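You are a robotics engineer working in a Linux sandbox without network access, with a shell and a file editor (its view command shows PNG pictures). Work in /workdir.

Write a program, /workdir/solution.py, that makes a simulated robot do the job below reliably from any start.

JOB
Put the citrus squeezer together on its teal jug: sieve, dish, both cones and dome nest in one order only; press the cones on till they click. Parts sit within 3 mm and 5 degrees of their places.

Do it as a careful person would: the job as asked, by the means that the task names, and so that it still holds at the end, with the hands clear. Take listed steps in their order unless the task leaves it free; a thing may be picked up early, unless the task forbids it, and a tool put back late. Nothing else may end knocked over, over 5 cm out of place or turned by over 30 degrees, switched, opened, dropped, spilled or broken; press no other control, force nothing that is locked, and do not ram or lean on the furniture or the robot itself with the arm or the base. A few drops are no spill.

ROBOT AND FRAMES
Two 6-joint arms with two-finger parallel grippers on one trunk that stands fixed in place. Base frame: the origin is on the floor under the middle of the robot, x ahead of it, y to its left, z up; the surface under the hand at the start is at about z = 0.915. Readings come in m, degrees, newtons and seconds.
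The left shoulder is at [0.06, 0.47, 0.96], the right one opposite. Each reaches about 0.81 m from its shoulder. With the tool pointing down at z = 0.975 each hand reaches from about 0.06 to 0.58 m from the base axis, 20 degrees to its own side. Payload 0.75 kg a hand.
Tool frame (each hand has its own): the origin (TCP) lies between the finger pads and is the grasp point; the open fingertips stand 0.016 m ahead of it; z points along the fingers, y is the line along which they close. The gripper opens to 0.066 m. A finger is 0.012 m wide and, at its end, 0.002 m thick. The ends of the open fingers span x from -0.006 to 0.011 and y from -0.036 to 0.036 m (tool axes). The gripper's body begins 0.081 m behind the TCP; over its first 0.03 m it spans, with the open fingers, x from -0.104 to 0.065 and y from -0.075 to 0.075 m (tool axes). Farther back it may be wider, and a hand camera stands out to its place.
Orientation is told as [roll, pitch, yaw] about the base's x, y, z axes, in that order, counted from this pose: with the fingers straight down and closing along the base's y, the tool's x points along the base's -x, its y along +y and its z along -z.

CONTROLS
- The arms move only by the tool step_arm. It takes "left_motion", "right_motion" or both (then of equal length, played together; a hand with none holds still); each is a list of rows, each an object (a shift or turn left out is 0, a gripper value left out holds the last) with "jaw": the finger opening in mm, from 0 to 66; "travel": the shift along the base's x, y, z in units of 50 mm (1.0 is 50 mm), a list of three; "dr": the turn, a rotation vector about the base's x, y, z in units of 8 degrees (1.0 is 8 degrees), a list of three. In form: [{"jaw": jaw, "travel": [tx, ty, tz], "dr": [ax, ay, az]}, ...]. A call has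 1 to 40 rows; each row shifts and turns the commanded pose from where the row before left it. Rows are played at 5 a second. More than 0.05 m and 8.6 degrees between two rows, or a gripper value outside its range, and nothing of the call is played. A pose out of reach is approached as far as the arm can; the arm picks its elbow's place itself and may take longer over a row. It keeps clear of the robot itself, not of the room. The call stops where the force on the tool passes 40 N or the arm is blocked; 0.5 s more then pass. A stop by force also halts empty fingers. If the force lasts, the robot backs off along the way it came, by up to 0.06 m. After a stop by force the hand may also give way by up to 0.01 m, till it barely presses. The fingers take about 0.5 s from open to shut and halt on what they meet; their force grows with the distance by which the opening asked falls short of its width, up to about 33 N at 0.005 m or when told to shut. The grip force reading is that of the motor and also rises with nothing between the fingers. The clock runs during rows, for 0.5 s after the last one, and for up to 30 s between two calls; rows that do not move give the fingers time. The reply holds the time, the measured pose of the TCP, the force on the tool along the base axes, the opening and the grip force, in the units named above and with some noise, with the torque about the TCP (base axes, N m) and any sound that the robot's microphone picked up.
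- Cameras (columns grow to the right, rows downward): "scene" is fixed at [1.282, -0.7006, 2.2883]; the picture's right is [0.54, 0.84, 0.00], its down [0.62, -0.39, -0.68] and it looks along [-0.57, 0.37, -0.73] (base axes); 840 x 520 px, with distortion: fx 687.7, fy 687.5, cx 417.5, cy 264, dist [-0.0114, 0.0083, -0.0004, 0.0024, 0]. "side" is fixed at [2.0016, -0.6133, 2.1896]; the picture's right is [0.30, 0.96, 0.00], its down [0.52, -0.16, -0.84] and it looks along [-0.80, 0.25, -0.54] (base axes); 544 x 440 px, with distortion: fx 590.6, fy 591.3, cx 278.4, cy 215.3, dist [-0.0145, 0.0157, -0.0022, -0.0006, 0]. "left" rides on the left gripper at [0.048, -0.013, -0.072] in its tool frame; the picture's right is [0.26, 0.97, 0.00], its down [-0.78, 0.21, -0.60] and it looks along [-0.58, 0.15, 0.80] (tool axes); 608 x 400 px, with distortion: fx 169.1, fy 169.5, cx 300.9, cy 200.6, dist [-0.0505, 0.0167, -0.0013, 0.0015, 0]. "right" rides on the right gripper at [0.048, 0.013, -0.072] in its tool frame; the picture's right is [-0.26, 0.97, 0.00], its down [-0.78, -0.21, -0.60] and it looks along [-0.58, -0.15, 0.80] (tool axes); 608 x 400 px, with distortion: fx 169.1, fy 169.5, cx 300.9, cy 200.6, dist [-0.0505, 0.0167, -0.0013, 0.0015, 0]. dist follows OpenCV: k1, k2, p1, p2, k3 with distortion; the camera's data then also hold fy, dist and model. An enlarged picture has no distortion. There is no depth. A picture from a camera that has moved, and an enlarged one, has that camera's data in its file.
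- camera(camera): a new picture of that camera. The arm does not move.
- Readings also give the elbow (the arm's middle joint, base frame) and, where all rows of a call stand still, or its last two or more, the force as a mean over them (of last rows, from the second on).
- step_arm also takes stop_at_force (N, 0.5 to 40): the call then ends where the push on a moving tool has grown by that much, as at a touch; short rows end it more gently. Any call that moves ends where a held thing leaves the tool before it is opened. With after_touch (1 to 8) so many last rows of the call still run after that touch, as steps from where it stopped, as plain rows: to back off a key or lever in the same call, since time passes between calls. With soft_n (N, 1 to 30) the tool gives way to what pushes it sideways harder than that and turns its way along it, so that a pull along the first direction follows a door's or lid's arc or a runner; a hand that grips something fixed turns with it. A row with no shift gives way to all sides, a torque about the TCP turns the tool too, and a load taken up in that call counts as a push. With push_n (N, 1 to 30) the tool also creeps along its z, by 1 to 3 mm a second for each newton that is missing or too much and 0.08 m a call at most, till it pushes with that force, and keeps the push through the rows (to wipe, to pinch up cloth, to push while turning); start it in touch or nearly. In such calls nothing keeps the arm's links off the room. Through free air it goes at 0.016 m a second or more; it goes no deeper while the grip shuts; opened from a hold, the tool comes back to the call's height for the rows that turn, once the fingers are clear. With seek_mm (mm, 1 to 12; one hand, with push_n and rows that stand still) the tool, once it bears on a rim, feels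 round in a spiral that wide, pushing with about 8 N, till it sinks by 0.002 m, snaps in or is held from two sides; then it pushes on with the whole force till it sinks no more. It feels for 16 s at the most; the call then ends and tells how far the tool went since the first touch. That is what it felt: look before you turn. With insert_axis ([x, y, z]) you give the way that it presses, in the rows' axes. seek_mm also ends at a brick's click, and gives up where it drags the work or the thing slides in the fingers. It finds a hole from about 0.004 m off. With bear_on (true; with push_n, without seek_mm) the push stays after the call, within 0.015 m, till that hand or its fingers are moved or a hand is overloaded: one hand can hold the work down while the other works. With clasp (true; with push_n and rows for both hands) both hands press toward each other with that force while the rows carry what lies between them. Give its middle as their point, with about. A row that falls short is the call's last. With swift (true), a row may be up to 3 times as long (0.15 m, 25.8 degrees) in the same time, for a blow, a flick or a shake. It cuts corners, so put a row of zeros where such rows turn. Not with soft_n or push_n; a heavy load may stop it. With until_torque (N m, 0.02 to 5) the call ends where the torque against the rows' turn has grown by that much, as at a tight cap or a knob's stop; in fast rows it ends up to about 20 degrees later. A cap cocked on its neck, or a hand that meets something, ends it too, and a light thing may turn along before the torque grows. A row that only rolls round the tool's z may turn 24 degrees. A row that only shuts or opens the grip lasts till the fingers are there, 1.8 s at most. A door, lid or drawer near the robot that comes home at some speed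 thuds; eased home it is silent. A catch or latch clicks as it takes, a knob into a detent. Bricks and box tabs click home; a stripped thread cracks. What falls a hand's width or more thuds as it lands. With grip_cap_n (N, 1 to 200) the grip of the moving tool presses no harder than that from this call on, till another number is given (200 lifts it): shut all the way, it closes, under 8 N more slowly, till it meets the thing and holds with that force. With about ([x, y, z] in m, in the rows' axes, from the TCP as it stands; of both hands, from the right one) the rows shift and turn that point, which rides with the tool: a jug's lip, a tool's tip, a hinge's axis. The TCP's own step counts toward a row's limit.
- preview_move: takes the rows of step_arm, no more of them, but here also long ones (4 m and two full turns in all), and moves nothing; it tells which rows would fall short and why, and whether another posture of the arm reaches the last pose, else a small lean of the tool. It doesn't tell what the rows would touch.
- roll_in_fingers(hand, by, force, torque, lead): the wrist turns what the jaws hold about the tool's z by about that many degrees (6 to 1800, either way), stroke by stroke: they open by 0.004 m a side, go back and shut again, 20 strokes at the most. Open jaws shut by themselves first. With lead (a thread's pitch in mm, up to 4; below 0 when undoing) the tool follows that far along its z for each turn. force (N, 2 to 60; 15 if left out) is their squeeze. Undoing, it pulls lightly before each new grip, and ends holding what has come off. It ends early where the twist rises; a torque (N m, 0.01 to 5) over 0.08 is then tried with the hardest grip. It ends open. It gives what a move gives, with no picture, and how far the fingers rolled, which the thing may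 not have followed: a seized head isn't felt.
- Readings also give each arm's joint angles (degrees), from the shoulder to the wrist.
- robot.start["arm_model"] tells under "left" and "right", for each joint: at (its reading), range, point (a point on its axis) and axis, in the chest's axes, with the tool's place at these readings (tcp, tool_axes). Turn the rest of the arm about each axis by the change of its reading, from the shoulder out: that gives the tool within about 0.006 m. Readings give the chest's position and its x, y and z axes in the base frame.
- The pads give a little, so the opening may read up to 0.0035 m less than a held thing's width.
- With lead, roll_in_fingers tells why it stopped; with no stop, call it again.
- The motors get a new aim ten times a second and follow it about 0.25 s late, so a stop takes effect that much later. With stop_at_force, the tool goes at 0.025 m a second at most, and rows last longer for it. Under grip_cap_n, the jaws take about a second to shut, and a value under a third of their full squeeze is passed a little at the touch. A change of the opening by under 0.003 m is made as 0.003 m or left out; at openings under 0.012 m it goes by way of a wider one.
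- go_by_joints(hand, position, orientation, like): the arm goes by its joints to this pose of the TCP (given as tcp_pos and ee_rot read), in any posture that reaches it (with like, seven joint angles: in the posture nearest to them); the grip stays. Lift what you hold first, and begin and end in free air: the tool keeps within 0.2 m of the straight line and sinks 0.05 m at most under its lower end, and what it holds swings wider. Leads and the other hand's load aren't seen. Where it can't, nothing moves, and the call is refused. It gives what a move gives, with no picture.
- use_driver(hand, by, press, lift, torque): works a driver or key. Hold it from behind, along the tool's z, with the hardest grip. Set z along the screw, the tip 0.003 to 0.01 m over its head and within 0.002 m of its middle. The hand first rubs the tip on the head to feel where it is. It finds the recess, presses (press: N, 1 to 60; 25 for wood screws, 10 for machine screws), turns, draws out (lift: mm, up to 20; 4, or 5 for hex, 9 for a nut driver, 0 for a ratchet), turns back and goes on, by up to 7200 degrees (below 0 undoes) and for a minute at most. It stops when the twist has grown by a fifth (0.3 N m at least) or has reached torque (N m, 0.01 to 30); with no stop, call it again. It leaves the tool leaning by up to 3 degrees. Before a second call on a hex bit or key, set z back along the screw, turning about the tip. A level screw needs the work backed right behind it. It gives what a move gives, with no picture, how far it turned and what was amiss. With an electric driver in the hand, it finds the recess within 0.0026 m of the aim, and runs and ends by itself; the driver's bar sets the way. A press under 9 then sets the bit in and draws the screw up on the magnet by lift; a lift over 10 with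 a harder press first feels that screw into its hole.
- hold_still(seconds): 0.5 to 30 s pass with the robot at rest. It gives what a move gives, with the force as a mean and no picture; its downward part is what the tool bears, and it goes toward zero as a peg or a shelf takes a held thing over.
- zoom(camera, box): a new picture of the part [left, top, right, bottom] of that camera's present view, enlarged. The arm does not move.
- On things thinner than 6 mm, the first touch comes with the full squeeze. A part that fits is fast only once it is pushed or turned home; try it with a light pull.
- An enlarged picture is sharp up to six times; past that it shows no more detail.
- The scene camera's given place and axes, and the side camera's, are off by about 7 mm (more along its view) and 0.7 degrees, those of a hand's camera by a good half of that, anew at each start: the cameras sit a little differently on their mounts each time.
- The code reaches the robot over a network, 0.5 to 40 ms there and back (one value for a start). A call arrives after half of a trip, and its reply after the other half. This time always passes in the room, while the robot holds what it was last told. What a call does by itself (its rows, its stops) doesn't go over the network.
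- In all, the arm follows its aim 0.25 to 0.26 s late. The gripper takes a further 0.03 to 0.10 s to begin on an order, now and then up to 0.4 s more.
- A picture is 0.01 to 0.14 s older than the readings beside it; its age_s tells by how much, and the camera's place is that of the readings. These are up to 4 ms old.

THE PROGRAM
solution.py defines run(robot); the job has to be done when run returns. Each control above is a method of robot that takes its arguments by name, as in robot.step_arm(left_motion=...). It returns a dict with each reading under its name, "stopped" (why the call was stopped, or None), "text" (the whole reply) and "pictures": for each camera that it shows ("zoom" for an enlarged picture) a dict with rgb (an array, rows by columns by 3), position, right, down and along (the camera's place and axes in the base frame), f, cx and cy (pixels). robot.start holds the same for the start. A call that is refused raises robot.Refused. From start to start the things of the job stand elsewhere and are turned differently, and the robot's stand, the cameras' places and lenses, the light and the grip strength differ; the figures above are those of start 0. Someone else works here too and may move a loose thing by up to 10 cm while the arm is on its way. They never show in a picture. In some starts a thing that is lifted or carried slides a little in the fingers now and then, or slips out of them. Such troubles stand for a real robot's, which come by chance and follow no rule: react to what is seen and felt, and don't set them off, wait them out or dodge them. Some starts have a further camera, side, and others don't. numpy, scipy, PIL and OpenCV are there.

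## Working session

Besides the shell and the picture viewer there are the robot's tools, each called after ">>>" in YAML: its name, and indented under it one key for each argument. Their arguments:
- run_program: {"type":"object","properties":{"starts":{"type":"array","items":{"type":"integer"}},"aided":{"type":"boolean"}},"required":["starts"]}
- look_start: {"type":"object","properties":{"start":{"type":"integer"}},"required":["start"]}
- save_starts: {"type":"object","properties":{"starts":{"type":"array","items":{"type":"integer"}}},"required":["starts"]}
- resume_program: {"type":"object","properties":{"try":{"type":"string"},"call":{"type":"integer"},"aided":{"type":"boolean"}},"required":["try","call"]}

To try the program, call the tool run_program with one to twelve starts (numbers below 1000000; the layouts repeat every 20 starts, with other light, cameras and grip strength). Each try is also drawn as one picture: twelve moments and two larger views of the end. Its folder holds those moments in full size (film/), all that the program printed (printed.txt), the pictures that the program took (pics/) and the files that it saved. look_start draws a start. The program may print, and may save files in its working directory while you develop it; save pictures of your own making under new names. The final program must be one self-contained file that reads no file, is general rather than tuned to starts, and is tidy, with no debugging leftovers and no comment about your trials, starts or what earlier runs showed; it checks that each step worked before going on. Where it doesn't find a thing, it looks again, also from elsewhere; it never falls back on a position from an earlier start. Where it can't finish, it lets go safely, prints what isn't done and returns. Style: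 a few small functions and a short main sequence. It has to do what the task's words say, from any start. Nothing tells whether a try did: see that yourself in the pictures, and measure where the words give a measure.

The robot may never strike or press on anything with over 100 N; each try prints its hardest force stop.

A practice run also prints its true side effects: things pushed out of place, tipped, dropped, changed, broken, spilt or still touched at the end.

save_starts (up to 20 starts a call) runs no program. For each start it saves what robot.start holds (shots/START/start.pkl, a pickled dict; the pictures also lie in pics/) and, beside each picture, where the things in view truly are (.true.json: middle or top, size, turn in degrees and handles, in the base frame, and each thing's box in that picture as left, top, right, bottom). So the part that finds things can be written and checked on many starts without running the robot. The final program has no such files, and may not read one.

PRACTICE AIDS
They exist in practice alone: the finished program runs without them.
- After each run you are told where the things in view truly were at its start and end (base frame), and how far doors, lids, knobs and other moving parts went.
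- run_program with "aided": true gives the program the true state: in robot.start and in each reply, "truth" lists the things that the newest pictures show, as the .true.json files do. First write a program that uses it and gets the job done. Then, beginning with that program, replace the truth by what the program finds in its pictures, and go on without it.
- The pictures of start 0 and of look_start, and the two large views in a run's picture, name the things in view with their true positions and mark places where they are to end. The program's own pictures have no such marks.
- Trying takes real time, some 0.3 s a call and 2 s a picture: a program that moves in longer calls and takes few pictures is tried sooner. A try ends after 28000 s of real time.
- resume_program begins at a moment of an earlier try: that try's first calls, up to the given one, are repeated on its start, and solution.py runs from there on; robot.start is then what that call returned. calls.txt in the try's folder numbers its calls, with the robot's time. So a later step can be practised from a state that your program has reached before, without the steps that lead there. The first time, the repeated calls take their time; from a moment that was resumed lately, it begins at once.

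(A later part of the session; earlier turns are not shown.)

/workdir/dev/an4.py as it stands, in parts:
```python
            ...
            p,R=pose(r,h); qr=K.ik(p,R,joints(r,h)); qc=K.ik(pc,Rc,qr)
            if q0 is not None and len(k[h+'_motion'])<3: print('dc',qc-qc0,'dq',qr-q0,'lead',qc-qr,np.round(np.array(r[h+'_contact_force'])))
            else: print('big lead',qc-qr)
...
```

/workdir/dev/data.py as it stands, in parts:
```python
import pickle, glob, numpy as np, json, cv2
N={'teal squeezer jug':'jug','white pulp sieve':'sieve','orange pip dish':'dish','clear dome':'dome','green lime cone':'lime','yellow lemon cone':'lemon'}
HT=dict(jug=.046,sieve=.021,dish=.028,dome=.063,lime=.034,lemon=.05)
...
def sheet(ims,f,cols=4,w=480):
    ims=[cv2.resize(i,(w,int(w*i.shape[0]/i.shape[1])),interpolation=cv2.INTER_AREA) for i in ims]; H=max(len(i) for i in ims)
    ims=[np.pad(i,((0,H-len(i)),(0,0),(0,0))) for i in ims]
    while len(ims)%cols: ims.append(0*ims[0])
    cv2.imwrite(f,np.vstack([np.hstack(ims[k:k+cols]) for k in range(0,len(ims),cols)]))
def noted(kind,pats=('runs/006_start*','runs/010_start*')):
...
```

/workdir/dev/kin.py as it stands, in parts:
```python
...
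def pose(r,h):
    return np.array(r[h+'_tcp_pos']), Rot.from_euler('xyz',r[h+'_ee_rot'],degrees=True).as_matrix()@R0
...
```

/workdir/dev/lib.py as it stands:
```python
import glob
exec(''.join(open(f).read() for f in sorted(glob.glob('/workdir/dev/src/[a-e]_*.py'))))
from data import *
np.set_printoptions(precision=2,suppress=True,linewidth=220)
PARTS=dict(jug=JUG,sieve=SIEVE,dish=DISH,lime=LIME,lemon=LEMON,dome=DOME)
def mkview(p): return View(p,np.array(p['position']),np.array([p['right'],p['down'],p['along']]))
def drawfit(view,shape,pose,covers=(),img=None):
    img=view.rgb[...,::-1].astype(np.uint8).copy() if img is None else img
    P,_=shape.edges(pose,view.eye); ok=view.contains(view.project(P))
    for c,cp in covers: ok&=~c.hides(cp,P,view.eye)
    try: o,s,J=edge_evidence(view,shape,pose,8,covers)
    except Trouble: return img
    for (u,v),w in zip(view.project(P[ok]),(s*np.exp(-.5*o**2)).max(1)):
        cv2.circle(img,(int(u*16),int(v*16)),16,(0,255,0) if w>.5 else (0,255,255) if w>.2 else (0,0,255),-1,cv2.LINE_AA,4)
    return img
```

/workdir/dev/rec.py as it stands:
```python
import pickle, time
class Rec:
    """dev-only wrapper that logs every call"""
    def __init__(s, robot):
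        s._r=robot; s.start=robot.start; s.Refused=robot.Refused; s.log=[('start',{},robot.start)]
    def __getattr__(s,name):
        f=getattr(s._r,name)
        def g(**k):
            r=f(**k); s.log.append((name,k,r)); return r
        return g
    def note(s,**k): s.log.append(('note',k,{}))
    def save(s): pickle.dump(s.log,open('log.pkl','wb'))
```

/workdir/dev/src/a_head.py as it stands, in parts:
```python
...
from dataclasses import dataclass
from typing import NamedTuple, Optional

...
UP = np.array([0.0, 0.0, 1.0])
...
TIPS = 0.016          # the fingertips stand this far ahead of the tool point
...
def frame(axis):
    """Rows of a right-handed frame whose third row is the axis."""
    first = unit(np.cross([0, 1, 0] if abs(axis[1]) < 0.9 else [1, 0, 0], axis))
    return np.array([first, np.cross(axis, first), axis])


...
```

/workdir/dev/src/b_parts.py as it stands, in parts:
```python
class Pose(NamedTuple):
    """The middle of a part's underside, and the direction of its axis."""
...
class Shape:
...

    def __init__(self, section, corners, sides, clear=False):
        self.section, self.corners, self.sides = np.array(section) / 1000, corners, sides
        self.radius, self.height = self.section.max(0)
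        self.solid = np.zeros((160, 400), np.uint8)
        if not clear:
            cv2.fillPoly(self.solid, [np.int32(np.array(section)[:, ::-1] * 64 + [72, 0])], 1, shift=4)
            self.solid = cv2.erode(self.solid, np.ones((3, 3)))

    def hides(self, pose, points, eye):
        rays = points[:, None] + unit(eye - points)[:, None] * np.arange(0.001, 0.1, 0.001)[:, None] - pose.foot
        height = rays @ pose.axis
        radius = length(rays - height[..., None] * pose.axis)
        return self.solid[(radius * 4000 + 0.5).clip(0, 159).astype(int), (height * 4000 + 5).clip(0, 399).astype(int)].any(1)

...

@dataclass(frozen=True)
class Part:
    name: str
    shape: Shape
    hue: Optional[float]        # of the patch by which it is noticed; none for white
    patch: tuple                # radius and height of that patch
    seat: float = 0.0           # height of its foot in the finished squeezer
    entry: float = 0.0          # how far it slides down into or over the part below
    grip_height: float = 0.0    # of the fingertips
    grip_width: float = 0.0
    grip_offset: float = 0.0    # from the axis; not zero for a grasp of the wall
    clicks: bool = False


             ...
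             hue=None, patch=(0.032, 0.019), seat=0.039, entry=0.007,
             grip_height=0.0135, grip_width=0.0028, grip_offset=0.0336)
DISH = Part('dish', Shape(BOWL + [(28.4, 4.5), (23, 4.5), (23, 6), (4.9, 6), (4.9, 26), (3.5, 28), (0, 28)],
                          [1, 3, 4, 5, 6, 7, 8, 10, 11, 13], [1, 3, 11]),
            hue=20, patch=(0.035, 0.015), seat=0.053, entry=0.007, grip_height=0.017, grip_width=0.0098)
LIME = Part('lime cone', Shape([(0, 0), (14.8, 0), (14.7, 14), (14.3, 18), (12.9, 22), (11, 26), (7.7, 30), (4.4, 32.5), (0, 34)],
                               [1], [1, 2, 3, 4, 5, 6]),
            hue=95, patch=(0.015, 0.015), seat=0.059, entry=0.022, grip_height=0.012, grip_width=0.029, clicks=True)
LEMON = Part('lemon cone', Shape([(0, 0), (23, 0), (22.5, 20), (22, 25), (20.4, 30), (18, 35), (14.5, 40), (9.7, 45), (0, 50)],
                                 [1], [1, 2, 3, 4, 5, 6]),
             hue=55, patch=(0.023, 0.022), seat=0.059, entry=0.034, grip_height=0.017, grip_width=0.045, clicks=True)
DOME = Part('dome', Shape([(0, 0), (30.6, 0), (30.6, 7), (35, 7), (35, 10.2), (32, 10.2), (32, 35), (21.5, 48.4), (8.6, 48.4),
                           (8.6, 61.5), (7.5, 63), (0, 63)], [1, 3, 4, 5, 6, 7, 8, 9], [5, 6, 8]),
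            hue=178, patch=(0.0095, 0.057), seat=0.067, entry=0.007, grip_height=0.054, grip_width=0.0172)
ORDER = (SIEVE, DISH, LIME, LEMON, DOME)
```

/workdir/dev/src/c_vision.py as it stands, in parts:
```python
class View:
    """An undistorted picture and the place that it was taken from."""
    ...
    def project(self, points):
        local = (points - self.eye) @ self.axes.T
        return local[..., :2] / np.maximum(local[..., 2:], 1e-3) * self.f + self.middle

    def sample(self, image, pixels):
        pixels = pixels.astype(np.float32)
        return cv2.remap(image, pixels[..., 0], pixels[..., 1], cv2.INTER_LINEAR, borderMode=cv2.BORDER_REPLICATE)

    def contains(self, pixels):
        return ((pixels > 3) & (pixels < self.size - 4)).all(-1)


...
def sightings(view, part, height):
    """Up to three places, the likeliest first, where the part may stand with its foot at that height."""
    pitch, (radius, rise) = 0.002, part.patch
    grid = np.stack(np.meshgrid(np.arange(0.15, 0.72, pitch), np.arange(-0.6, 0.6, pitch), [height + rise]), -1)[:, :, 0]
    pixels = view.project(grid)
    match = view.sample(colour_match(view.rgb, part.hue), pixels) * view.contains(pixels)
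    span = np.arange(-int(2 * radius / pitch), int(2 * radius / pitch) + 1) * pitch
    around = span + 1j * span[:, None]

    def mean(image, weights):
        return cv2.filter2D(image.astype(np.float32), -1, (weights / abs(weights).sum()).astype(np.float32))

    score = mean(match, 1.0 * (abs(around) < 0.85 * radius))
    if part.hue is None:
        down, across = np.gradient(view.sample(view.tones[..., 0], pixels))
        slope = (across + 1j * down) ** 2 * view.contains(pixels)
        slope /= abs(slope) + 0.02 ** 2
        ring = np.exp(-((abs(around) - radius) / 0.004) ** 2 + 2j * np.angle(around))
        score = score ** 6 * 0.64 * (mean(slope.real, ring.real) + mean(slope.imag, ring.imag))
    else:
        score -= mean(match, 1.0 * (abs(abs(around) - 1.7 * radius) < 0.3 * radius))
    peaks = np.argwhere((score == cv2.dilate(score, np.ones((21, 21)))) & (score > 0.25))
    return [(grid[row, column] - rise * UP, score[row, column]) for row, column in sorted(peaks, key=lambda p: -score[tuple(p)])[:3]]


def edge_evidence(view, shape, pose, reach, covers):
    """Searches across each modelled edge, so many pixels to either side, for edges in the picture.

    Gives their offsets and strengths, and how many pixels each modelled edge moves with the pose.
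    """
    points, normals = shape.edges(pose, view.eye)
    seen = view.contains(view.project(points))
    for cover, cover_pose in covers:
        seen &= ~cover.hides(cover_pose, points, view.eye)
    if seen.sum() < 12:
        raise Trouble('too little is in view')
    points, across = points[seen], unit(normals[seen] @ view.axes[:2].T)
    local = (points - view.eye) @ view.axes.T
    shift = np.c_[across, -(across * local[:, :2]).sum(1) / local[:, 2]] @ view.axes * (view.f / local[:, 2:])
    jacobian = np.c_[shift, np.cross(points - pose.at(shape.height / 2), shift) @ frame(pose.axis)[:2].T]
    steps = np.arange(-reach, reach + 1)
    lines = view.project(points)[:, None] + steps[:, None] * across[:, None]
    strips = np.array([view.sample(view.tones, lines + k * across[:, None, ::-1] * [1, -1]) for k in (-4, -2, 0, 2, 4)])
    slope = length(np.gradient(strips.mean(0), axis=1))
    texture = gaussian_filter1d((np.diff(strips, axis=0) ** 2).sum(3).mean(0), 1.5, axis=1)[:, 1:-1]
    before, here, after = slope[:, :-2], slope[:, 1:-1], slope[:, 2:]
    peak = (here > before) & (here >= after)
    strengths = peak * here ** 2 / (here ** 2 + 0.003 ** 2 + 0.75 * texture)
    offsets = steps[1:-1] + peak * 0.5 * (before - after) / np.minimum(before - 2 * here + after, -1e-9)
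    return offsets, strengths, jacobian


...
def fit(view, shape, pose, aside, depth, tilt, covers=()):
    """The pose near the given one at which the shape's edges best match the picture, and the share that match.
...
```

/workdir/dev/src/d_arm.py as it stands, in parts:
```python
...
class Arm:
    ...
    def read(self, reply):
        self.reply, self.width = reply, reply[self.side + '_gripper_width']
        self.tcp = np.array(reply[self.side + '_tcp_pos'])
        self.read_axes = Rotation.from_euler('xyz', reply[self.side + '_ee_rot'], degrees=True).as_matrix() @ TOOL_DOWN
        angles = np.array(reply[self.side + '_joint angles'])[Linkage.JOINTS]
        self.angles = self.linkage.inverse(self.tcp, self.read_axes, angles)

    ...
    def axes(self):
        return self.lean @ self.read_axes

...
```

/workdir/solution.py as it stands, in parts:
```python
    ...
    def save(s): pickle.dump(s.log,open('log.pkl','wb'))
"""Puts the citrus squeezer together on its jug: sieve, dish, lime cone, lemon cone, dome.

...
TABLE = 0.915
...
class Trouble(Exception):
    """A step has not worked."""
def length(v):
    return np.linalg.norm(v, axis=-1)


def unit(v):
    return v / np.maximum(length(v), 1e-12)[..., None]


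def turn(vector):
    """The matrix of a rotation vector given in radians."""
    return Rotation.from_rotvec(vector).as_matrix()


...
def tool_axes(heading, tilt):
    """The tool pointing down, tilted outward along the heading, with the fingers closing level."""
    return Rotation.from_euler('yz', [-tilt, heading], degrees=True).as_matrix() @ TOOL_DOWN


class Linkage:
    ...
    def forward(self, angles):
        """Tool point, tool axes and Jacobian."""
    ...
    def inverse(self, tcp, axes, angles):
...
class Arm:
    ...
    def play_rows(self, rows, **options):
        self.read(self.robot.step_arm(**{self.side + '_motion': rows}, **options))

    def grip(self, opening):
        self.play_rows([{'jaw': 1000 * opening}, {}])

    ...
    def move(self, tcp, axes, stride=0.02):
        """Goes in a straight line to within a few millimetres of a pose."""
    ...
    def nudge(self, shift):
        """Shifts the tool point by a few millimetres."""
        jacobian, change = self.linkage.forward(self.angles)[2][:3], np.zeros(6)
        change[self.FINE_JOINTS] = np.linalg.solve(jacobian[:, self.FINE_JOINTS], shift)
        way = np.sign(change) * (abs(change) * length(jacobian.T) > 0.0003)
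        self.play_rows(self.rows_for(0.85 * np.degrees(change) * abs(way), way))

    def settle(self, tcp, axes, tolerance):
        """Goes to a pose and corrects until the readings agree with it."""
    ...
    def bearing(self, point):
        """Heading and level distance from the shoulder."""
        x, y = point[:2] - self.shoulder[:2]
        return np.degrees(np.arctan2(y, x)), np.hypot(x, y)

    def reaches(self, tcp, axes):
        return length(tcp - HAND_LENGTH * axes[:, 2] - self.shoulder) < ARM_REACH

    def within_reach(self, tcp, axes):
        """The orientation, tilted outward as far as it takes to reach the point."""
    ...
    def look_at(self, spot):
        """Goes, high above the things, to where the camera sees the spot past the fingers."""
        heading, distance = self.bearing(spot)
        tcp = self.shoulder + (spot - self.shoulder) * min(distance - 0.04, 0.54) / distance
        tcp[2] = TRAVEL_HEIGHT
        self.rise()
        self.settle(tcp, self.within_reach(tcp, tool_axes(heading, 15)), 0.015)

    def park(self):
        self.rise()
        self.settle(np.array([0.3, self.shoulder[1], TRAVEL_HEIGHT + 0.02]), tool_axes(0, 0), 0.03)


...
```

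View /workdir/dev/a.png

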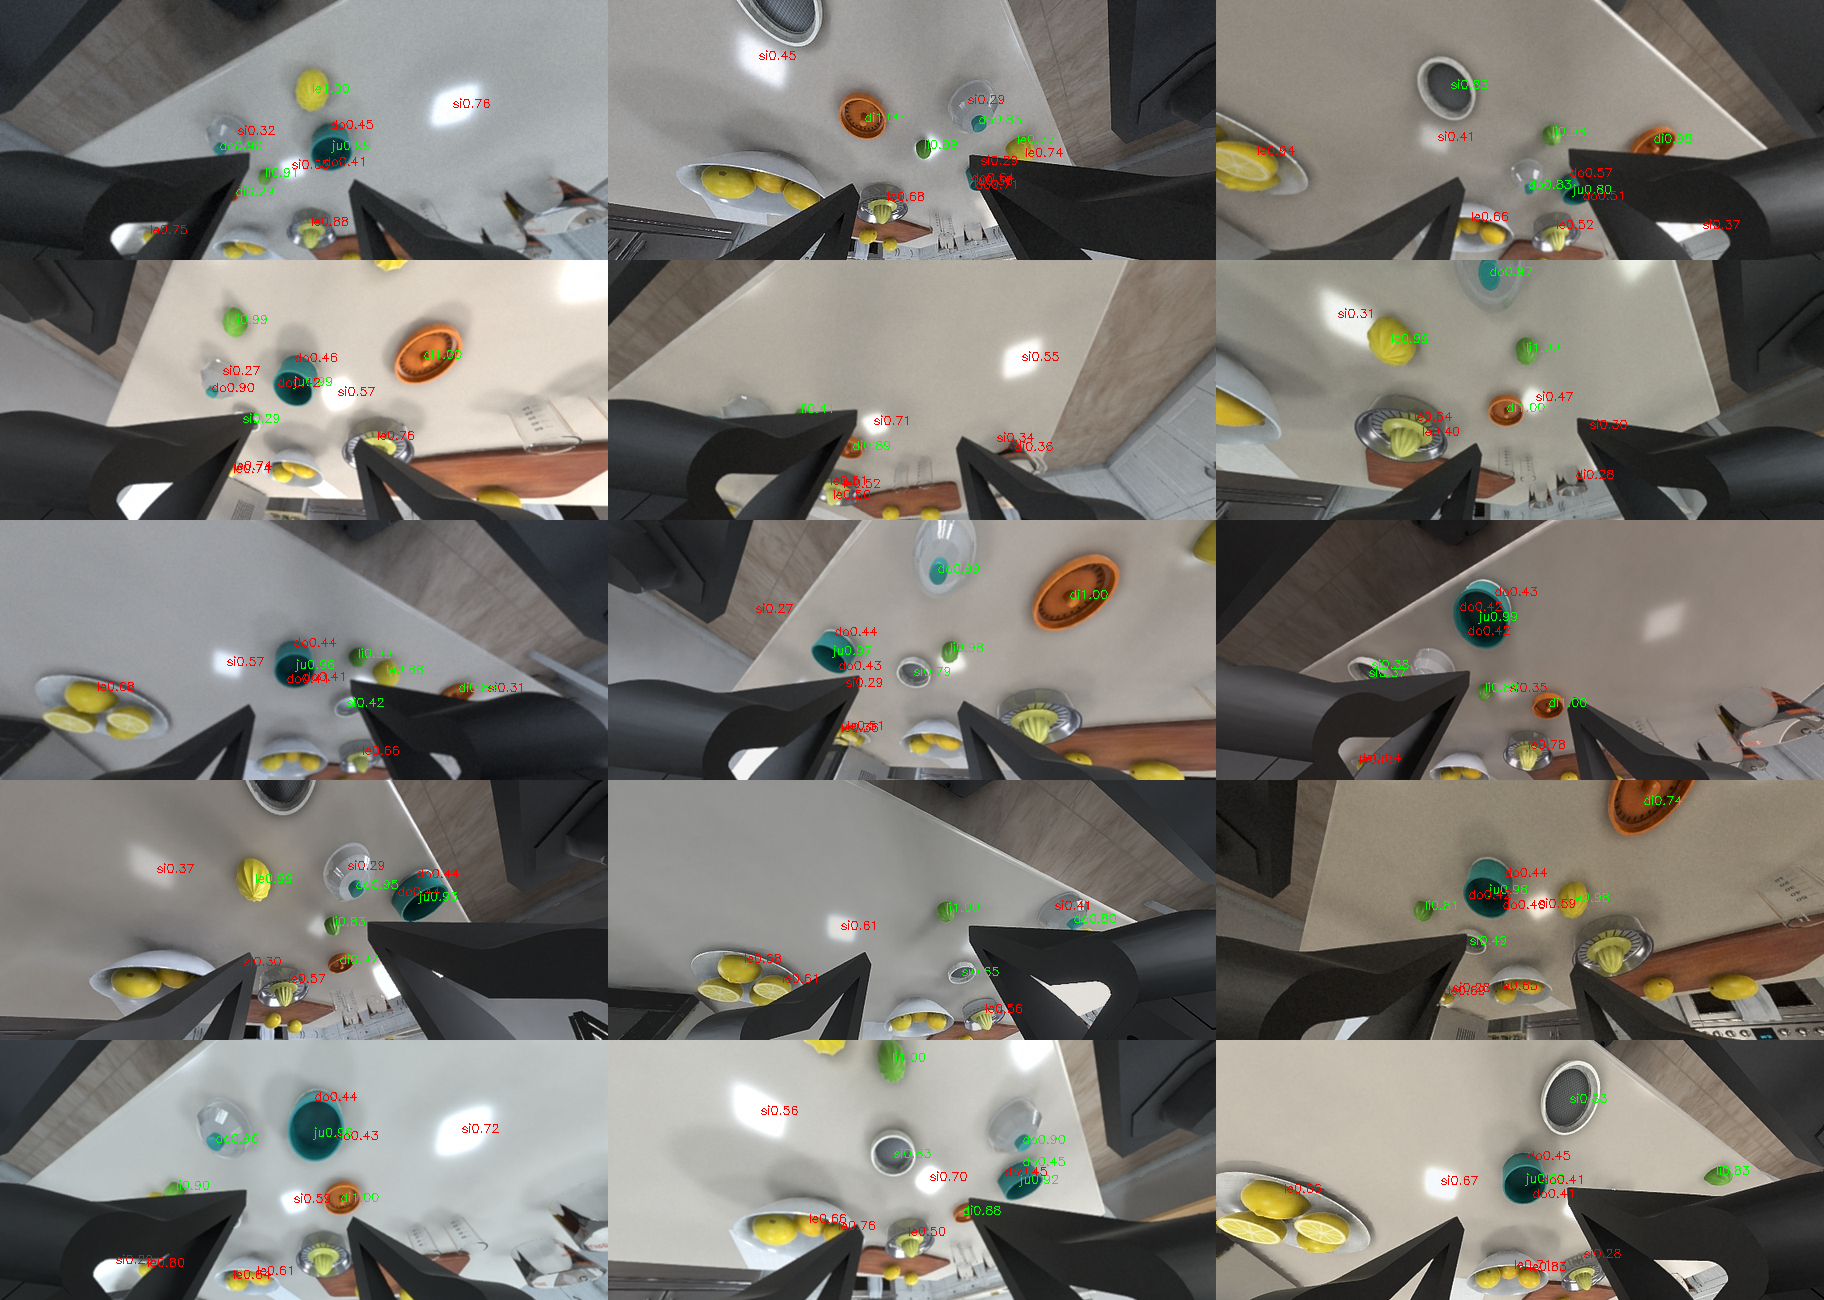

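```bash
cd /workdir; python - <<'E'
s=open('dev/src/c_vision.py').read()
s=s.replace("""    for cover, cover_pose in covers:
        seen &= ~cover.hides(cover_pose, points, view.eye)
""","""    for hides in covers:
        seen &= ~hides(points, view.eye)
""")
s=s.replace("np.arange(0.15, 0.72, pitch)","np.arange(0.15, 0.65, pitch)")
s=s.replace("""        down, across = np.gradient(view.sample(view.tones[..., 0], pixels))
""","""        grey = view.sample(view.tones[..., 0], pixels)
        down, across = np.gradient(grey)
""")
s=s.replace("""        score = score ** 6 * 0.64 * (mean(slope.real, ring.real) + mean(slope.imag, ring.imag))
""","""        score = score ** 6 * 0.64 * (mean(slope.real, ring.real) + mean(slope.imag, ring.imag))
        score *= mean(grey, 1.0 * (abs(around) < 0.7 * radius)) < mean(grey, abs(ring))
""")
s=s.replace("return [(grid[row, column] - rise * UP, score[row, column]) for row, column in sorted(peaks, key=lambda p: -score[tuple(p)])[:3]]",
"return [grid[tuple(peak)] - rise * UP for peak in sorted(peaks, key=lambda peak: -score[tuple(peak)])[:3]]")
s=s.replace("(score > 0.25))","(score > (0.3 if part.hue is None else 0.5)))")
open('dev/src/c_vision.py','w').write(s)
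s=open('dev/src/b_parts.py').read()
s=s.replace("grip_height=0.0135","grip_height=0.012").replace("grip_height=0.017, grip_width=0.0098","grip_height=0.014, grip_width=0.0098").replace("grip_height=0.012, grip_width=0.029","grip_height=0.010, grip_width=0.029").replace("grip_height=0.017, grip_width=0.045","grip_height=0.015, grip_width=0.045").replace("grip_height=0.054","grip_height=0.052")
s=s.replace("# of the fingertips","# of the fingertips' lowest corner")
s=s.replace('''@dataclass(frozen=True)
class Part:''','''class Fingers:
    """The two tapered fingers at some opening, in the tool's frame."""
    radius, height = 0.04, 0.0

    def __init__(self, opening):
        self.opening = opening

    def section(self, back):
        """Least and greatest x, and least and greatest distance from the middle, so far behind the tips."""
        half = self.opening / 2
        return -0.002 - 0.375 * back, 0.008 + 0.173 * back, half + 0.105 * back, half + 0.0014 + 0.517 * back

    def edges(self, pose, eye):
        back = np.linspace(0, 0.025, 26)
        low, high, inner, outer = self.section(back)
        tip = np.c_[np.linspace(low[0], high[0], 14), np.full(14, inner[0]), np.full(14, TIPS)]
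        lines = [line * [1, side, 1] + pose.foot for side in (1, -1)
                 for line in (np.c_[high, outer, TIPS - back], np.c_[low, inner, TIPS - back], tip)]
        return np.vstack(lines), np.vstack([np.cross(line[1] - line[0], line - eye) for line in lines])

    def contain(self, points, margin):
        back = TIPS - points[..., 2]
        low, high, inner, outer = self.section(back)
        x, y = points[..., 0], abs(points[..., 1])
        return (back > -margin) & (x > low - margin) & (x < high + margin) & (y > inner) & (y < outer + margin)

    def hull(self):
        """Points on the outside of the fingers, the gripper's body and its camera."""
        back = np.linspace(0, 0.08, 9)
        low, high, _, outer = self.section(back)
        points = [np.c_[x, side * outer.clip(0, 0.075), TIPS - back] for x in (low, high) for side in (1, -1)]
        points += [[x, y, -0.081] for x in np.linspace(-0.104, 0.065, 6) for y in np.linspace(-0.075, 0.075, 6)]
        points += [[x, y, z] for x, z in ((0.066, -0.058), (0.09, -0.085)) for y in (-0.04, 0, 0.04)]
        return np.vstack(points)


@dataclass(frozen=True)
class Part:''')
s=s.replace("""    def __init__(self, section, corners, sides, clear=False):""","""    def __init__(self, section, corners, sides):""").replace("""        if not clear:
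            cv2.fillPoly(self.solid, [np.int32(np.array(section)[:, ::-1] * 64 + [72, 0])], 1, shift=4)
            self.solid = cv2.erode(self.solid, np.ones((3, 3)))
""","""        cv2.fillPoly(self.solid, [np.int32(np.array(section)[:, ::-1] * 64 + [72, 0])], 1, shift=4)
        self.solid = cv2.erode(self.solid, np.ones((3, 3)))
""")
open('dev/src/b_parts.py','w').write(s)
s=open('dev/src/a_head.py').read()
s=s.replace("from typing","from functools import partial\nfrom typing")
open('dev/src/a_head.py','w').write(s)
s=open('dev/lib.py').read()
s=s.replace("for c,cp in covers: ok&=~c.hides(cp,P,view.eye)","for c in covers: ok&=~c(P,view.eye)")
open('dev/lib.py','w').write(s)
E
cat > dev/t3.py <<'E'
import sys; sys.path.insert(0,'dev')
from lib import *
from kin import pose as rpose
ims=[]
for it in noted('tips'):
    h=it['hand']; p,R=rpose(it['reply'],h); V=mkview(it['pic']); V.eye=R.T@(V.eye-p); V.axes=V.axes@R
    F=Fingers(it['reply'][h+'_gripper_width'])
    ps,sc=fit(V,F,Pose(np.zeros(3)),.005,.005,.01)
    print(it['run'],h,ps.foot*1000,round(sc,2)); ims.append(drawfit(V,F,ps))
sheet(ims[:12],'dev/a.png',3,608)
E
python dev/t3.py
```

```text
runs/006_start20 left [-1.98 -1.12  1.79] 0.89
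runs/006_start20 right [ 1.35 -0.88 -7.94] 0.83
runs/006_start21 left [ 6.46 -4.34 -2.31] 0.88
runs/006_start21 right [ 2.95 -2.97 -1.22] 0.83
runs/006_start22 left [-0.9   1.9   1.26] 0.77
runs/006_start22 right [-0.86 -0.98  6.95] 0.75
runs/006_start23 left [-0.8  -1.62  3.53] 0.89
runs/006_start23 right [-7.25  3.07  5.03] 0.88
runs/010_start24 left [ 5.66  4.33 -3.12] 0.61
runs/010_start24 right [-4.69 -3.05  3.41] 0.92
runs/010_start26 left [-3.45  0.18  1.47] 0.82
runs/010_start26 right [ 0.14 -0.5  -0.7 ] 0.89
runs/010_start27 left [-1.05  0.67  2.96] 0.87
runs/010_start27 right [ 6.94  3.54 -4.43] 0.92
runs/010_start29 left [-4.39 -2.2   1.79] 0.83
runs/010_start29 right [0.24 4.68 6.53] 0.94
runs/010_start33 left [-0.09  0.76 -3.51] 0.75
runs/010_start33 right [ 4.76  2.94 -4.86] 0.87
runs/010_start34 left [-0.16 -2.69  1.65] 0.92
runs/010_start34 right [-0.8   0.9  -4.73] 0.69
runs/010_start35 left [ 2.09  1.08 -4.46] 0.9
runs/010_start35 right [ 4.34 -3.12 -1.15] 0.7
runs/010_start37 left [-4.34  0.48  4.63] 0.85
runs/010_start37 right [0.01 3.55 4.56] 0.68
```

View /workdir/dev/a.png

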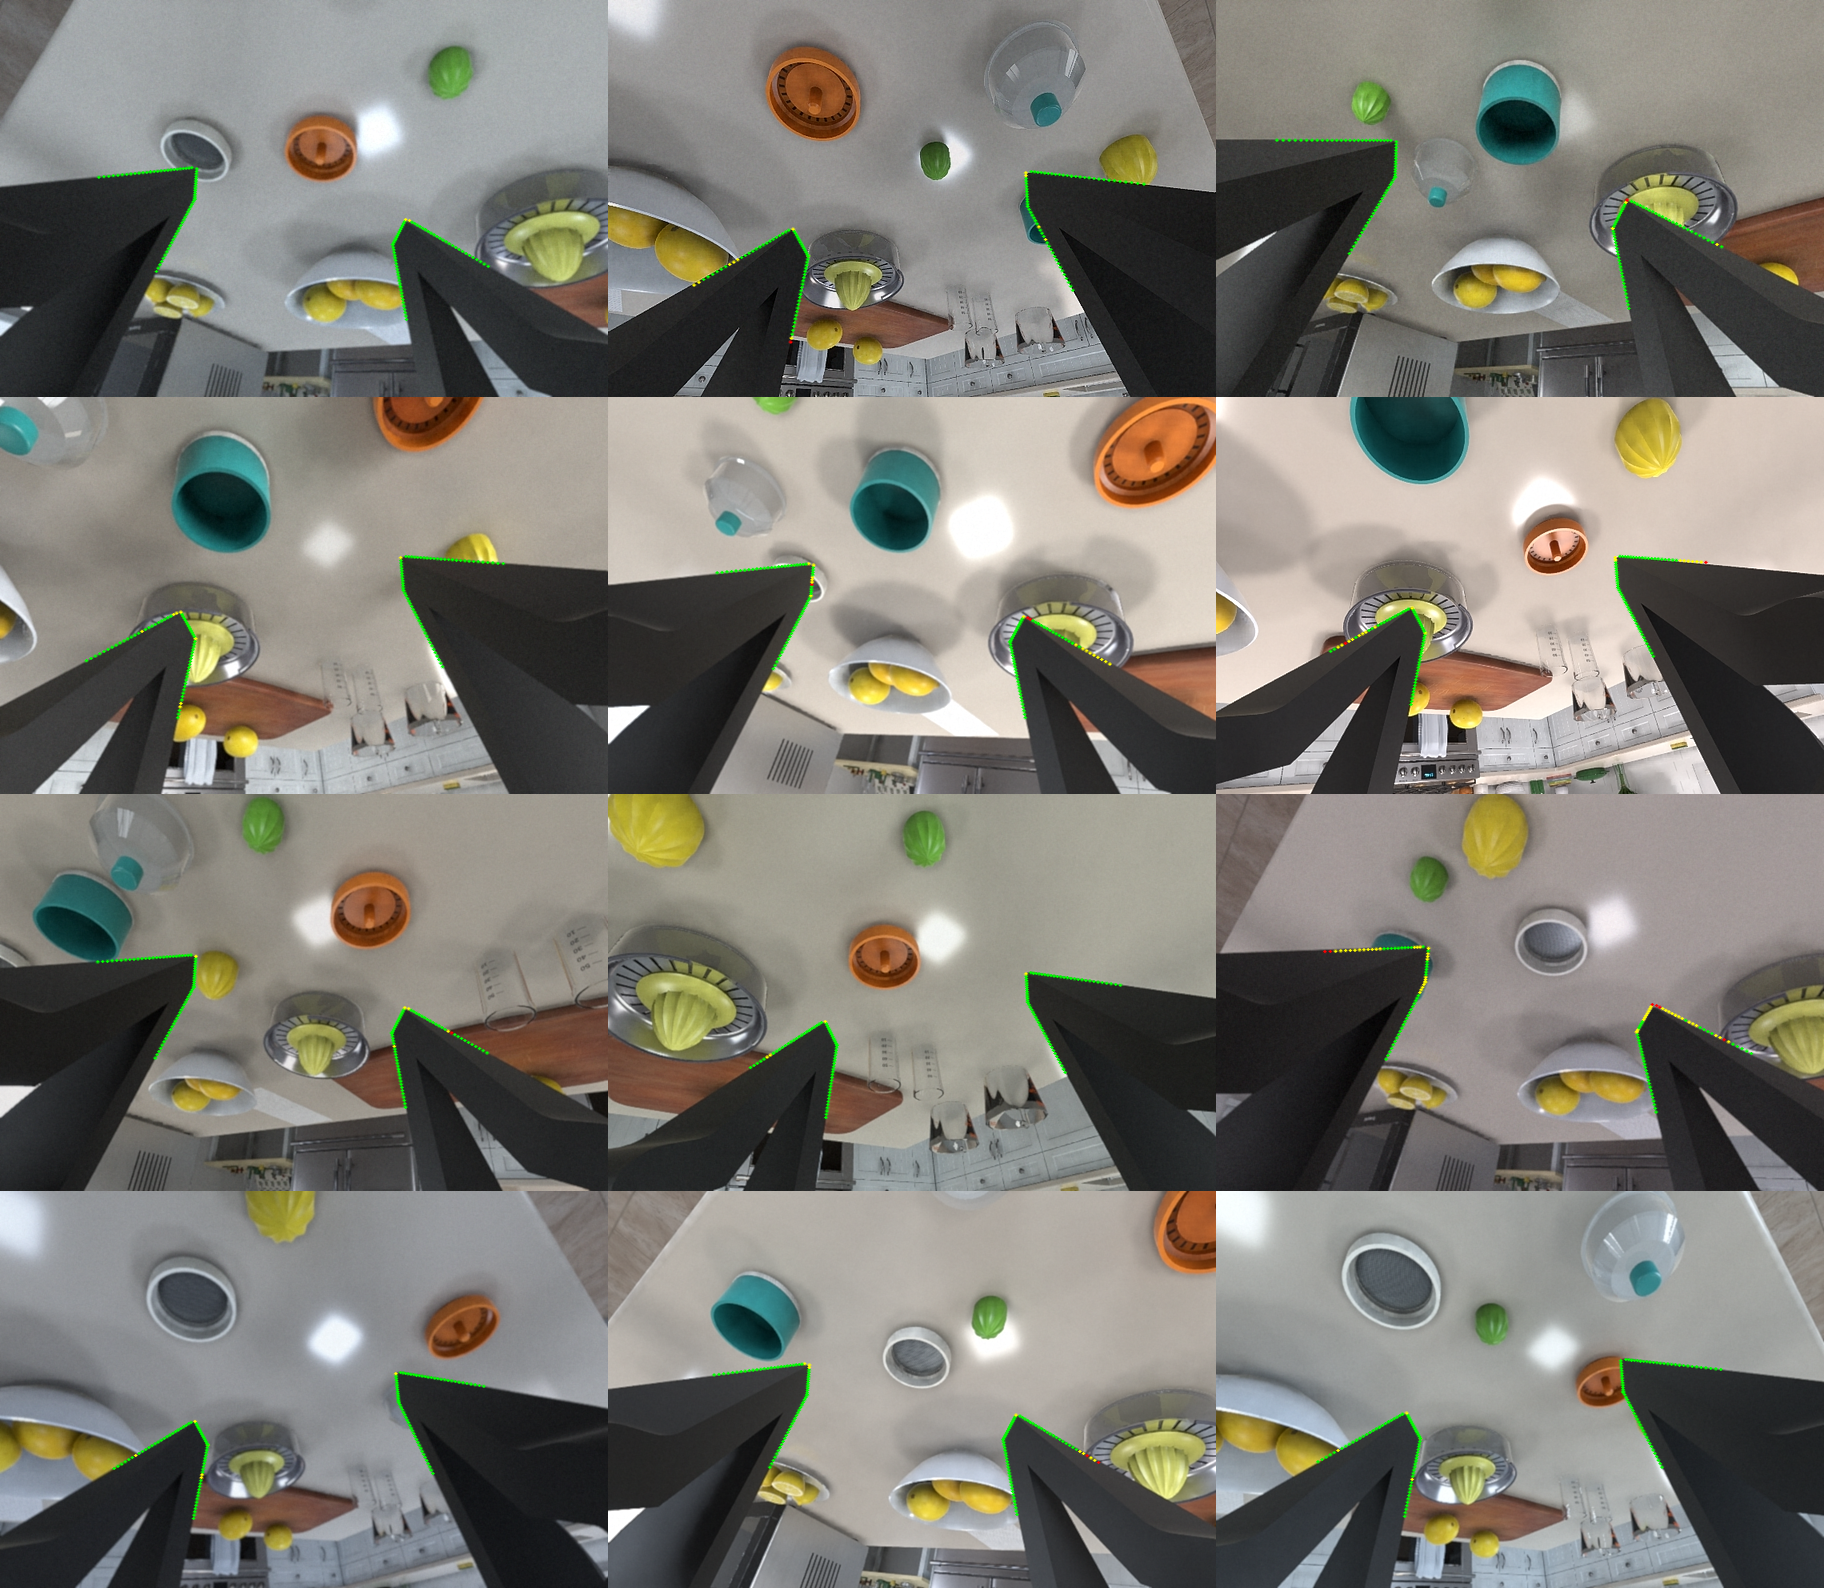

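```bash
cd /workdir; cat > dev/src/e_hand.py <<'E'
class Hand(Arm):
    """An arm with its camera, and the part that it holds."""

    def __init__(self, robot, side):
        super().__init__(robot, side)
        self.lens = robot.start['pictures'][side]
        self.lens_axes = np.array([self.lens[key] for key in ('right', 'down', 'along')]) @ self.axes
        self.lens_place = (self.lens['position'] - self.tcp) @ self.axes
        self.lens_error = np.zeros(3)
        self.holds, self.pose_in_hand = None, None

    @property
    def held(self):
        return Pose(self.tcp + self.axes @ self.pose_in_hand.foot, self.axes @ self.pose_in_hand.axis)

    @held.setter
    def held(self, pose):
        self.pose_in_hand = Pose((pose.foot - self.tcp) @ self.axes, pose.axis @ self.axes)

    def view(self, *balls):
        """A picture that takes in the given balls (middle, radius), or else all that the camera sees."""
        size = np.array(self.lens['rgb'].shape[1::-1])
        low, extent = np.zeros(2), size
        if balls:
            points = np.vstack([middle + radius * sign * self.lens_axes[:2] @ self.axes.T for middle, radius in balls for sign in (1, -1)])
            local = ((points - self.tcp) @ self.axes - self.lens_place + self.lens_error) @ self.lens_axes.T
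            pixels = local[:, :2] / np.maximum(local[:, 2:], 0.01) * self.lens['f'] + [self.lens['cx'], self.lens['cy']]
            pixels = pixels.clip(0, size)
            extent = size * max(*(np.ptp(pixels, axis=0) / size), 1 / 5)
            low = ((pixels.min(0) + pixels.max(0) - extent) / 2).clip(0, size - extent)
        picture = self.robot.zoom(camera=self.side, box=[int(v) for v in (*low, *(low + extent))])['pictures']['zoom']
        eye = self.tcp + self.lean @ (picture['position'] - self.tcp) - self.axes @ self.lens_error
        return View(picture, eye, np.array([picture[key] for key in ('right', 'down', 'along')]) @ self.lean.T)

    def calibrate(self):
        """Finds from the open fingers where the camera truly sits on the hand. Tells whether it could."""
        view = self.view((self.tcp, 0.05))
        view.eye, view.axes = (view.eye - self.tcp) @ self.axes, view.axes @ self.axes
        pose, match = fit(view, Fingers(self.width), Pose(np.zeros(3)), 0.005, 0.006, 0.01)
        if match > 0.55:
            self.lens_error = self.lens_error + pose.foot
        return match > 0.55

    def fingers_hide(self, points, eye):
        rays = eye + unit(points - eye)[:, None] * np.minimum(np.arange(0.04, 0.12, 0.001), length(points - eye)[:, None])[..., None]
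        return Fingers(self.width).contain((rays - self.tcp) @ self.axes, 0.0008).any(1)

    def level_by(self, pose):
        """Corrects the tool's orientation by a part that stands upright, and gives that part's corrected pose."""
        correction = turn(np.cross(pose.axis, UP))
        self.lean = correction @ self.lean
        return Pose(self.tcp + correction @ (pose.foot - self.tcp))

    def spot(self, view, part, height):
        """The part's pose if it stands, with its foot at about that height, in this wide view."""
        for foot in sightings(view, part, height):
            close = self.view((Pose(foot).at(part.shape.height / 2), part.shape.radius + 0.03))
            try:
                pose, match = fit(close, part.shape, Pose(foot), 0.005, 0.015, 1.5 if part.clicks else 4)
            except Trouble:
                continue
            if match > 0.5 and abs(pose.foot[2] - height) < 0.035 and pose.axis[2] > np.cos(np.radians(10)):
                return pose
        return None

    def lower(self, goal, patience=3):
        """Goes down in short steps. Tells whether it got there, or met something on the way."""
        heights = [self.tcp[2]]
        while self.tcp[2] > goal[2] + 0.0007:
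            self.nudge(np.r_[(goal - self.tcp)[:2], max(goal[2] - self.tcp[2], -0.0025)])
            heights.append(self.tcp[2])
            if len(heights) > patience and heights[-1 - patience] - heights[-1] < 0.0008:
                return False
        return True


E
cat > dev/src/f_job.py <<'E'
def grasp_point(part, foot, axes, side):
    """Where the tool point is when it holds the part with that foot; side chooses the wall."""
    corner = 0.005 * abs(axes[2, 0])
    return foot + (part.grip_height + corner) * UP + axes @ [-0.003, side * part.grip_offset, -TIPS]


def opening(part):
    return part.grip_width + (0.02 if part.grip_width < 0.02 else 0.014)


def stance(hand, part, foot, tilt, side, obstacles):
    """The best orientation of that tilt in which to hold the part at that place, after its cost."""
    choices, hull = [], Fingers(opening(part)).hull()
    for swing in (0, 15, -15, 30, -30, 45, -45, 60, -60):
        axes = tool_axes(hand.bearing(foot)[0] + swing, tilt)
        tcp = grasp_point(part, foot, axes, side)
        points = tcp + hull @ axes.T
        gap = min(np.maximum(length((points - pose.foot)[:, :2]) - shape.radius, points[:, 2] - pose.at(shape.height)[2]).min()
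                  for shape, pose in [*obstacles, (JUG.shape, Pose(np.full(3, -9.0)))])
        cost = abs(swing) / 4 + 3000 * max(0, 0.022 - gap) + 1000 * (not hand.reaches(tcp + 0.015 * UP, axes))
        choices.append((cost + 50 * tcp[0], axes))
    return min(choices, key=lambda choice: choice[0])


class Job:
    def __init__(self, robot):
        self.hands = [Hand(robot, side) for side in ('left', 'right')]
        self.loose = {}         # poses of the parts on the table
        self.stack = {}         # poses of the jug and of what sits on it, from the bottom up

    def obstacles(self, but):
        return [(part.shape, pose) for part, pose in {**self.loose, **self.stack}.items() if part not in but]

    def survey(self):
        wanted = [JUG, *ORDER]
        calibrated = []
        for spots in (((0.40, 0.22), (0.46, 0.03)), ((0.36, 0.38), (0.54, 0.22), (0.34, 0.05))):
            for hand in self.hands:
                for x, y in spots:
                    if not wanted and hand in calibrated:
                        break
                    hand.look_at(np.array([x, y * np.sign(hand.shoulder[1]), TABLE]))
                    if hand not in calibrated and hand.calibrate():
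                        calibrated.append(hand)
                    view = hand.view()
                    for part in list(wanted):
                        pose = hand.spot(view, part, TABLE)
                        if pose:
                            (self.stack if part is JUG else self.loose)[part] = pose if part.clicks else hand.level_by(pose)
                            wanted.remove(part)
                hand.park()
        if wanted:
            raise Trouble(f'the {wanted[0].name} was not found')

    def plan(self, hand, part, goal):
        """Cost, tilt and side of the best grasp with which the hand takes the part to the goal."""
        choices = []
        for tilt in range(15, 60, 5):
            for side in (1, -1) if part.grip_offset else (1,):
                taking = stance(hand, part, self.loose[part].foot, tilt, side, self.obstacles([part]))[0]
                leaving = stance(hand, part, goal, tilt, side, self.obstacles([part, *self.stack]))[0]
                choices.append((taking + leaving + abs(tilt - 20) * (1 + (tilt > 35)), tilt, side))
        return min(choices)

    def relay_spot(self, part):
        spots = np.array([[x, y, TABLE] for x in np.arange(0.36, 0.5, 0.01) for y in np.arange(-0.12, 0.121, 0.01)])
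        stretch = np.max([length((spots - hand.shoulder)[:, :2]) for hand in self.hands], 0)
        room = np.min([length((spots - pose.foot)[:, :2]) - shape.radius for shape, pose in self.obstacles([part])], 0)
        return spots[np.argmin(stretch + 3 * np.maximum(0, part.shape.radius + 0.045 - room))]

    def seat(self, part):
        return self.stack[JUG].at(part.seat)

    def find(self, hand, part):
        hand.look_at(self.loose[part].foot)
        pose = hand.spot(hand.view(), part, TABLE)
        if not pose:
            raise Trouble(f'the {part.name} is not where it was')
        self.loose[part] = pose if part.clicks else hand.level_by(pose)

    def pick(self, hand, part, goal):
        self.find(hand, part)
        _, tilt, side = self.plan(hand, part, goal)
        pose = self.loose[part]
        axes = stance(hand, part, pose.foot, tilt, side, self.obstacles([part]))[1]
        hand.grip(opening(part))
        for height, doubt in ((part.shape.height - part.grip_height + 0.03, 0.005), (part.shape.height - part.grip_height + 0.006, 0.002), (0.004, 0.002)):
            tcp = grasp_point(part, pose.foot, axes, side) + height * UP
            hand.settle(tcp, hand.within_reach(tcp, axes), doubt / 2)
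            view = hand.view((pose.at(part.shape.height / 2), part.shape.radius + 0.015))
            pose, match = fit(view, part.shape, pose, doubt, doubt * 1.5, 1 if part.clicks else 2, [hand.fingers_hide])
            if match < 0.35:
                raise Trouble(f'lost sight of the {part.name}')
            if not part.clicks:
                pose = hand.level_by(pose)
        tcp = grasp_point(part, pose.foot, axes, side)
        hand.settle(tcp, hand.axes, 0.0008)
        hand.grip(0)
        hand.holds, hand.held = part, pose
        hand.pose_in_hand.foot[1] = -side * part.grip_offset
        hand.move(hand.tcp + 0.03 * UP, hand.axes)
        self.check_hold(hand, hand.view((hand.held.at(part.shape.height / 2), part.shape.radius + 0.012)), 0.002)
        return tilt, side

    def check_hold(self, hand, view, doubt, covers=()):
        pose, match = fit(view, hand.holds.shape, hand.held, doubt, doubt, 1500 * doubt, [hand.fingers_hide, *covers])
        if match < 0.3:
            raise Trouble(f'the {hand.holds.name} has slipped')
        hand.held = pose

    def release(self, hand):
        part = hand.holds
        hand.grip(opening(part) - 0.006)
        hand.holds = None
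        hand.move(hand.tcp + (part.shape.height - part.grip_height + 0.015) * UP, hand.axes)

    def relay(self, hand, part, goal):
        tilt, side = self.pick(hand, part, goal)
        goal = np.r_[goal[:2], self.loose[part].foot[2]]
        hand.look_at(goal)
        axes = stance(hand, part, goal, tilt, side, self.obstacles([part]))[1]
        tcp = goal - axes @ hand.pose_in_hand.foot
        hand.settle(tcp + 0.08 * UP, hand.within_reach(tcp + 0.08 * UP, axes), 0.005)
        hand.settle(tcp + 0.012 * UP, axes, 0.003)
        hand.lower(tcp - 0.02 * UP)
        self.loose[part] = Pose(hand.held.foot)
        self.release(hand)
        hand.park()

    def top_ring(self):
        return [part for part in self.stack if not part.clicks][-1]

    def set_on(self, hand, part, tilt, side):
        ring = self.top_ring()
        hand.look_at(self.stack[JUG].foot)
        base = hand.spot(hand.view(), ring, TABLE + ring.seat)
        if not base:
            raise Trouble('the jug is not where it was')
        base = hand.level_by(base)
        axes = stance(hand, part, base.at(part.seat - ring.seat), tilt, side, self.obstacles([part, *self.stack]))[1]
        clear = max(other.seat + other.shape.height for other in self.stack) - part.seat
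        gap, doubt = clear + 0.025, 0.004
        for step in range(14):
            upright = turn(np.cross(axes @ hand.pose_in_hand.axis, UP)) @ axes
            seat = base.at(part.seat - ring.seat)
            tcp = seat + gap * UP - upright @ hand.pose_in_hand.foot
            if gap >= part.entry:
                hand.settle(tcp, hand.within_reach(tcp, upright), 0.0006 if gap < part.entry + 0.005 else 0.003)
            else:
                tcp = hand.tcp + seat + gap * UP - hand.held.foot
                print('  lower', hand.lower(tcp))
            view = hand.view((hand.held.at(part.shape.height / 2), part.shape.radius + 0.008), (base.at(ring.shape.height / 2), 0.043))
            inner = [partial(other.shape.hides, Pose(base.at(other.seat - ring.seat))) for other in self.stack if other.clicks]
            self.check_hold(hand, view, 0.0015, [partial(ring.shape.hides, base)])
            covers = [hand.fingers_hide, *inner] + ([] if part is DOME else [partial(part.shape.hides, hand.held)])
            base, match = fit(view, ring.shape, base, doubt, doubt, 1.5, covers)
            doubt = 0.002
            miss = hand.held.foot - base.at(part.seat - ring.seat)
            aside, height = length(miss - (miss @ base.axis) * base.axis), miss @ base.axis
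            print('  goal %.1f' % (gap * 1000), 'miss', miss * 1000, 'match %.2f' % match, 'axes', np.degrees(hand.held.axis[:2]), np.degrees(base.axis[:2]), DEV(part, ring), hand.reply[hand.side + '_contact_force'])
            if gap == 0:
                break
            if height < part.entry - 0.0015:
                gap = 0
            elif height < part.entry + 0.006 and aside < 0.0008 and gap >= part.entry:
                gap = part.entry - 0.004
            else:
                gap = part.entry + (0.003 if height < part.entry + 0.04 else 0.02)
        if part.clicks:
            for k in range(8):
                hand.play_rows([{'travel': [0, 0, -0.06]}, {}])
                hand.aim = hand.linkage.inverse(hand.linkage.forward(hand.aim)[0] - .003 * UP, hand.linkage.forward(hand.aim)[1], hand.aim)
                hand.view((hand.held.at(part.shape.height / 2), part.shape.radius + 0.008), (base.at(ring.shape.height / 2), 0.043))
                extra = [l for l in hand.reply['text'].split('\n') if not l.startswith(('left', 'right', 'chest', 'clock'))]
                print('  press', hand.tcp * 1000, hand.reply[hand.side + '_contact_force'], hand.width, DEV(part, ring), extra)
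                if extra:
                    break
        self.stack = {other: Pose(base.at(other.seat - ring.seat)) for other in [*self.stack, part]}
        del self.loose[part]
        self.release(hand)

    def assemble(self, part):
        cost, hand = min(((self.plan(hand, part, self.seat(part))[0], hand) for hand in self.hands), key=lambda pair: pair[0])
        print(part.name, 'cost', cost, hand.side)
        if cost > 110:
            hand, other = sorted(self.hands, key=lambda hand: hand.bearing(self.seat(part))[1])
            if other.bearing(self.loose[part].foot)[1] < hand.bearing(self.loose[part].foot)[1]:
                hand.park()
                self.relay(other, part, self.relay_spot(part))
        for other in self.hands:
            if other is not hand:
                other.park()
        tilt, side = self.pick(hand, part, self.seat(part))
        print(' picked', hand.side, tilt, side, hand.width, hand.pose_in_hand.foot * 1000, np.degrees(hand.held.axis[:2]))
        self.set_on(hand, part, tilt, side)


def run(robot):
    job = Job(robot)
    try:
        job.survey()
        for part in ORDER:
            job.assemble(part)
    except Trouble as trouble:
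        print('Not done:', trouble)
    for hand in job.hands:
        hand.park()
E
cat > dev/hook.py <<'E'


# ---- development hooks
import os, traceback
np.set_printoptions(precision=1, suppress=True, linewidth=200)
_run, _fit, _R, _V = run, fit, None, {}
_N={'teal squeezer jug':'jug','white pulp sieve':'sieve','orange pip dish':'dish','clear dome':'dome','green lime cone':'lime cone','yellow lemon cone':'lemon cone'}
def DEV(part, ring):
    z=[r for n,k,r in _R.log if n=='zoom'][-1]
    t={_N[t['name']]:t for t in z.get('truth',[]) if t['name'] in _N}
    if part.name not in t or ring.name not in t: return 'true ?'
    d=np.array(t[part.name]['centre'])-t[ring.name]['centre']; d[2]-=(part.shape.height-ring.shape.height)/2+part.seat-ring.seat
    return 'true %s %s'%(d*1000,[t[p.name].get('tilt') for p in(part,ring)])
def fit(view, shape, pose, aside, depth, tilt, covers=()):
    out=_fit(view, shape, pose, aside, depth, tilt, covers)
    k=sum(n=='zoom' for n,_,_ in _R.log)
    name=([p.name for p in (JUG,*ORDER) if p.shape is shape]+['fingers'])[0]
    img=_V.setdefault(k,view.rgb[...,::-1].astype(np.uint8).copy())
    P,_=shape.edges(out[0],view.eye); ok=view.contains(view.project(P))
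    for c in covers: ok&=~c(P,view.eye)
    try:
        o,s,J=edge_evidence(view,shape,out[0],8,covers)
        for (u,v),w in zip(view.project(P[ok]),(s*np.exp(-.5*o**2)).max(1)):
            cv2.circle(img,(int(u*16),int(v*16)),16,(0,255,0) if w>.5 else (0,255,255) if w>.2 else (0,0,255),-1,cv2.LINE_AA,4)
    except Trouble: pass
    n=sum(kk.get('k')==k for nn,kk,_ in _R.log if nn=='note')
    cv2.putText(img,'%d %s %.2f'%(k,name,out[1]),(5,20+22*n),0,.7,(255,0,255),2)
    _R.note(kind='fit',k=k,name=name,prior=tuple(pose),pose=tuple(out[0]),match=out[1],args=(aside,depth,tilt),eye=view.eye,axes=view.axes,
            hidden=None)
    print('[%d call %d] %s %.2f'%(k,sum(n not in('note','start') for n,_,_ in _R.log),name,out[1]),out[0].foot*1000,(out[0].foot-pose.foot)*1000,np.degrees(out[0].axis[:2]),file=_F)
    cv2.imwrite('fit_%03d.jpg'%k,img)
    return out
def run(robot):
    global _R,_F
    _R=Rec(robot); _F=open('fits.txt','w')
    try: _run(_R)
    finally:
        _F.close(); _R.save()
E
cat > dev/build.sh <<'E'
cd /workdir; if [ "$1" = final ]; then cat dev/src/[a-z]_*.py > solution.py; else cat dev/rec.py dev/src/[a-z]_*.py dev/hook.py > solution.py; fi; python -c "import solution"
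E
sh dev/build.sh
```

```text
(no output)
```

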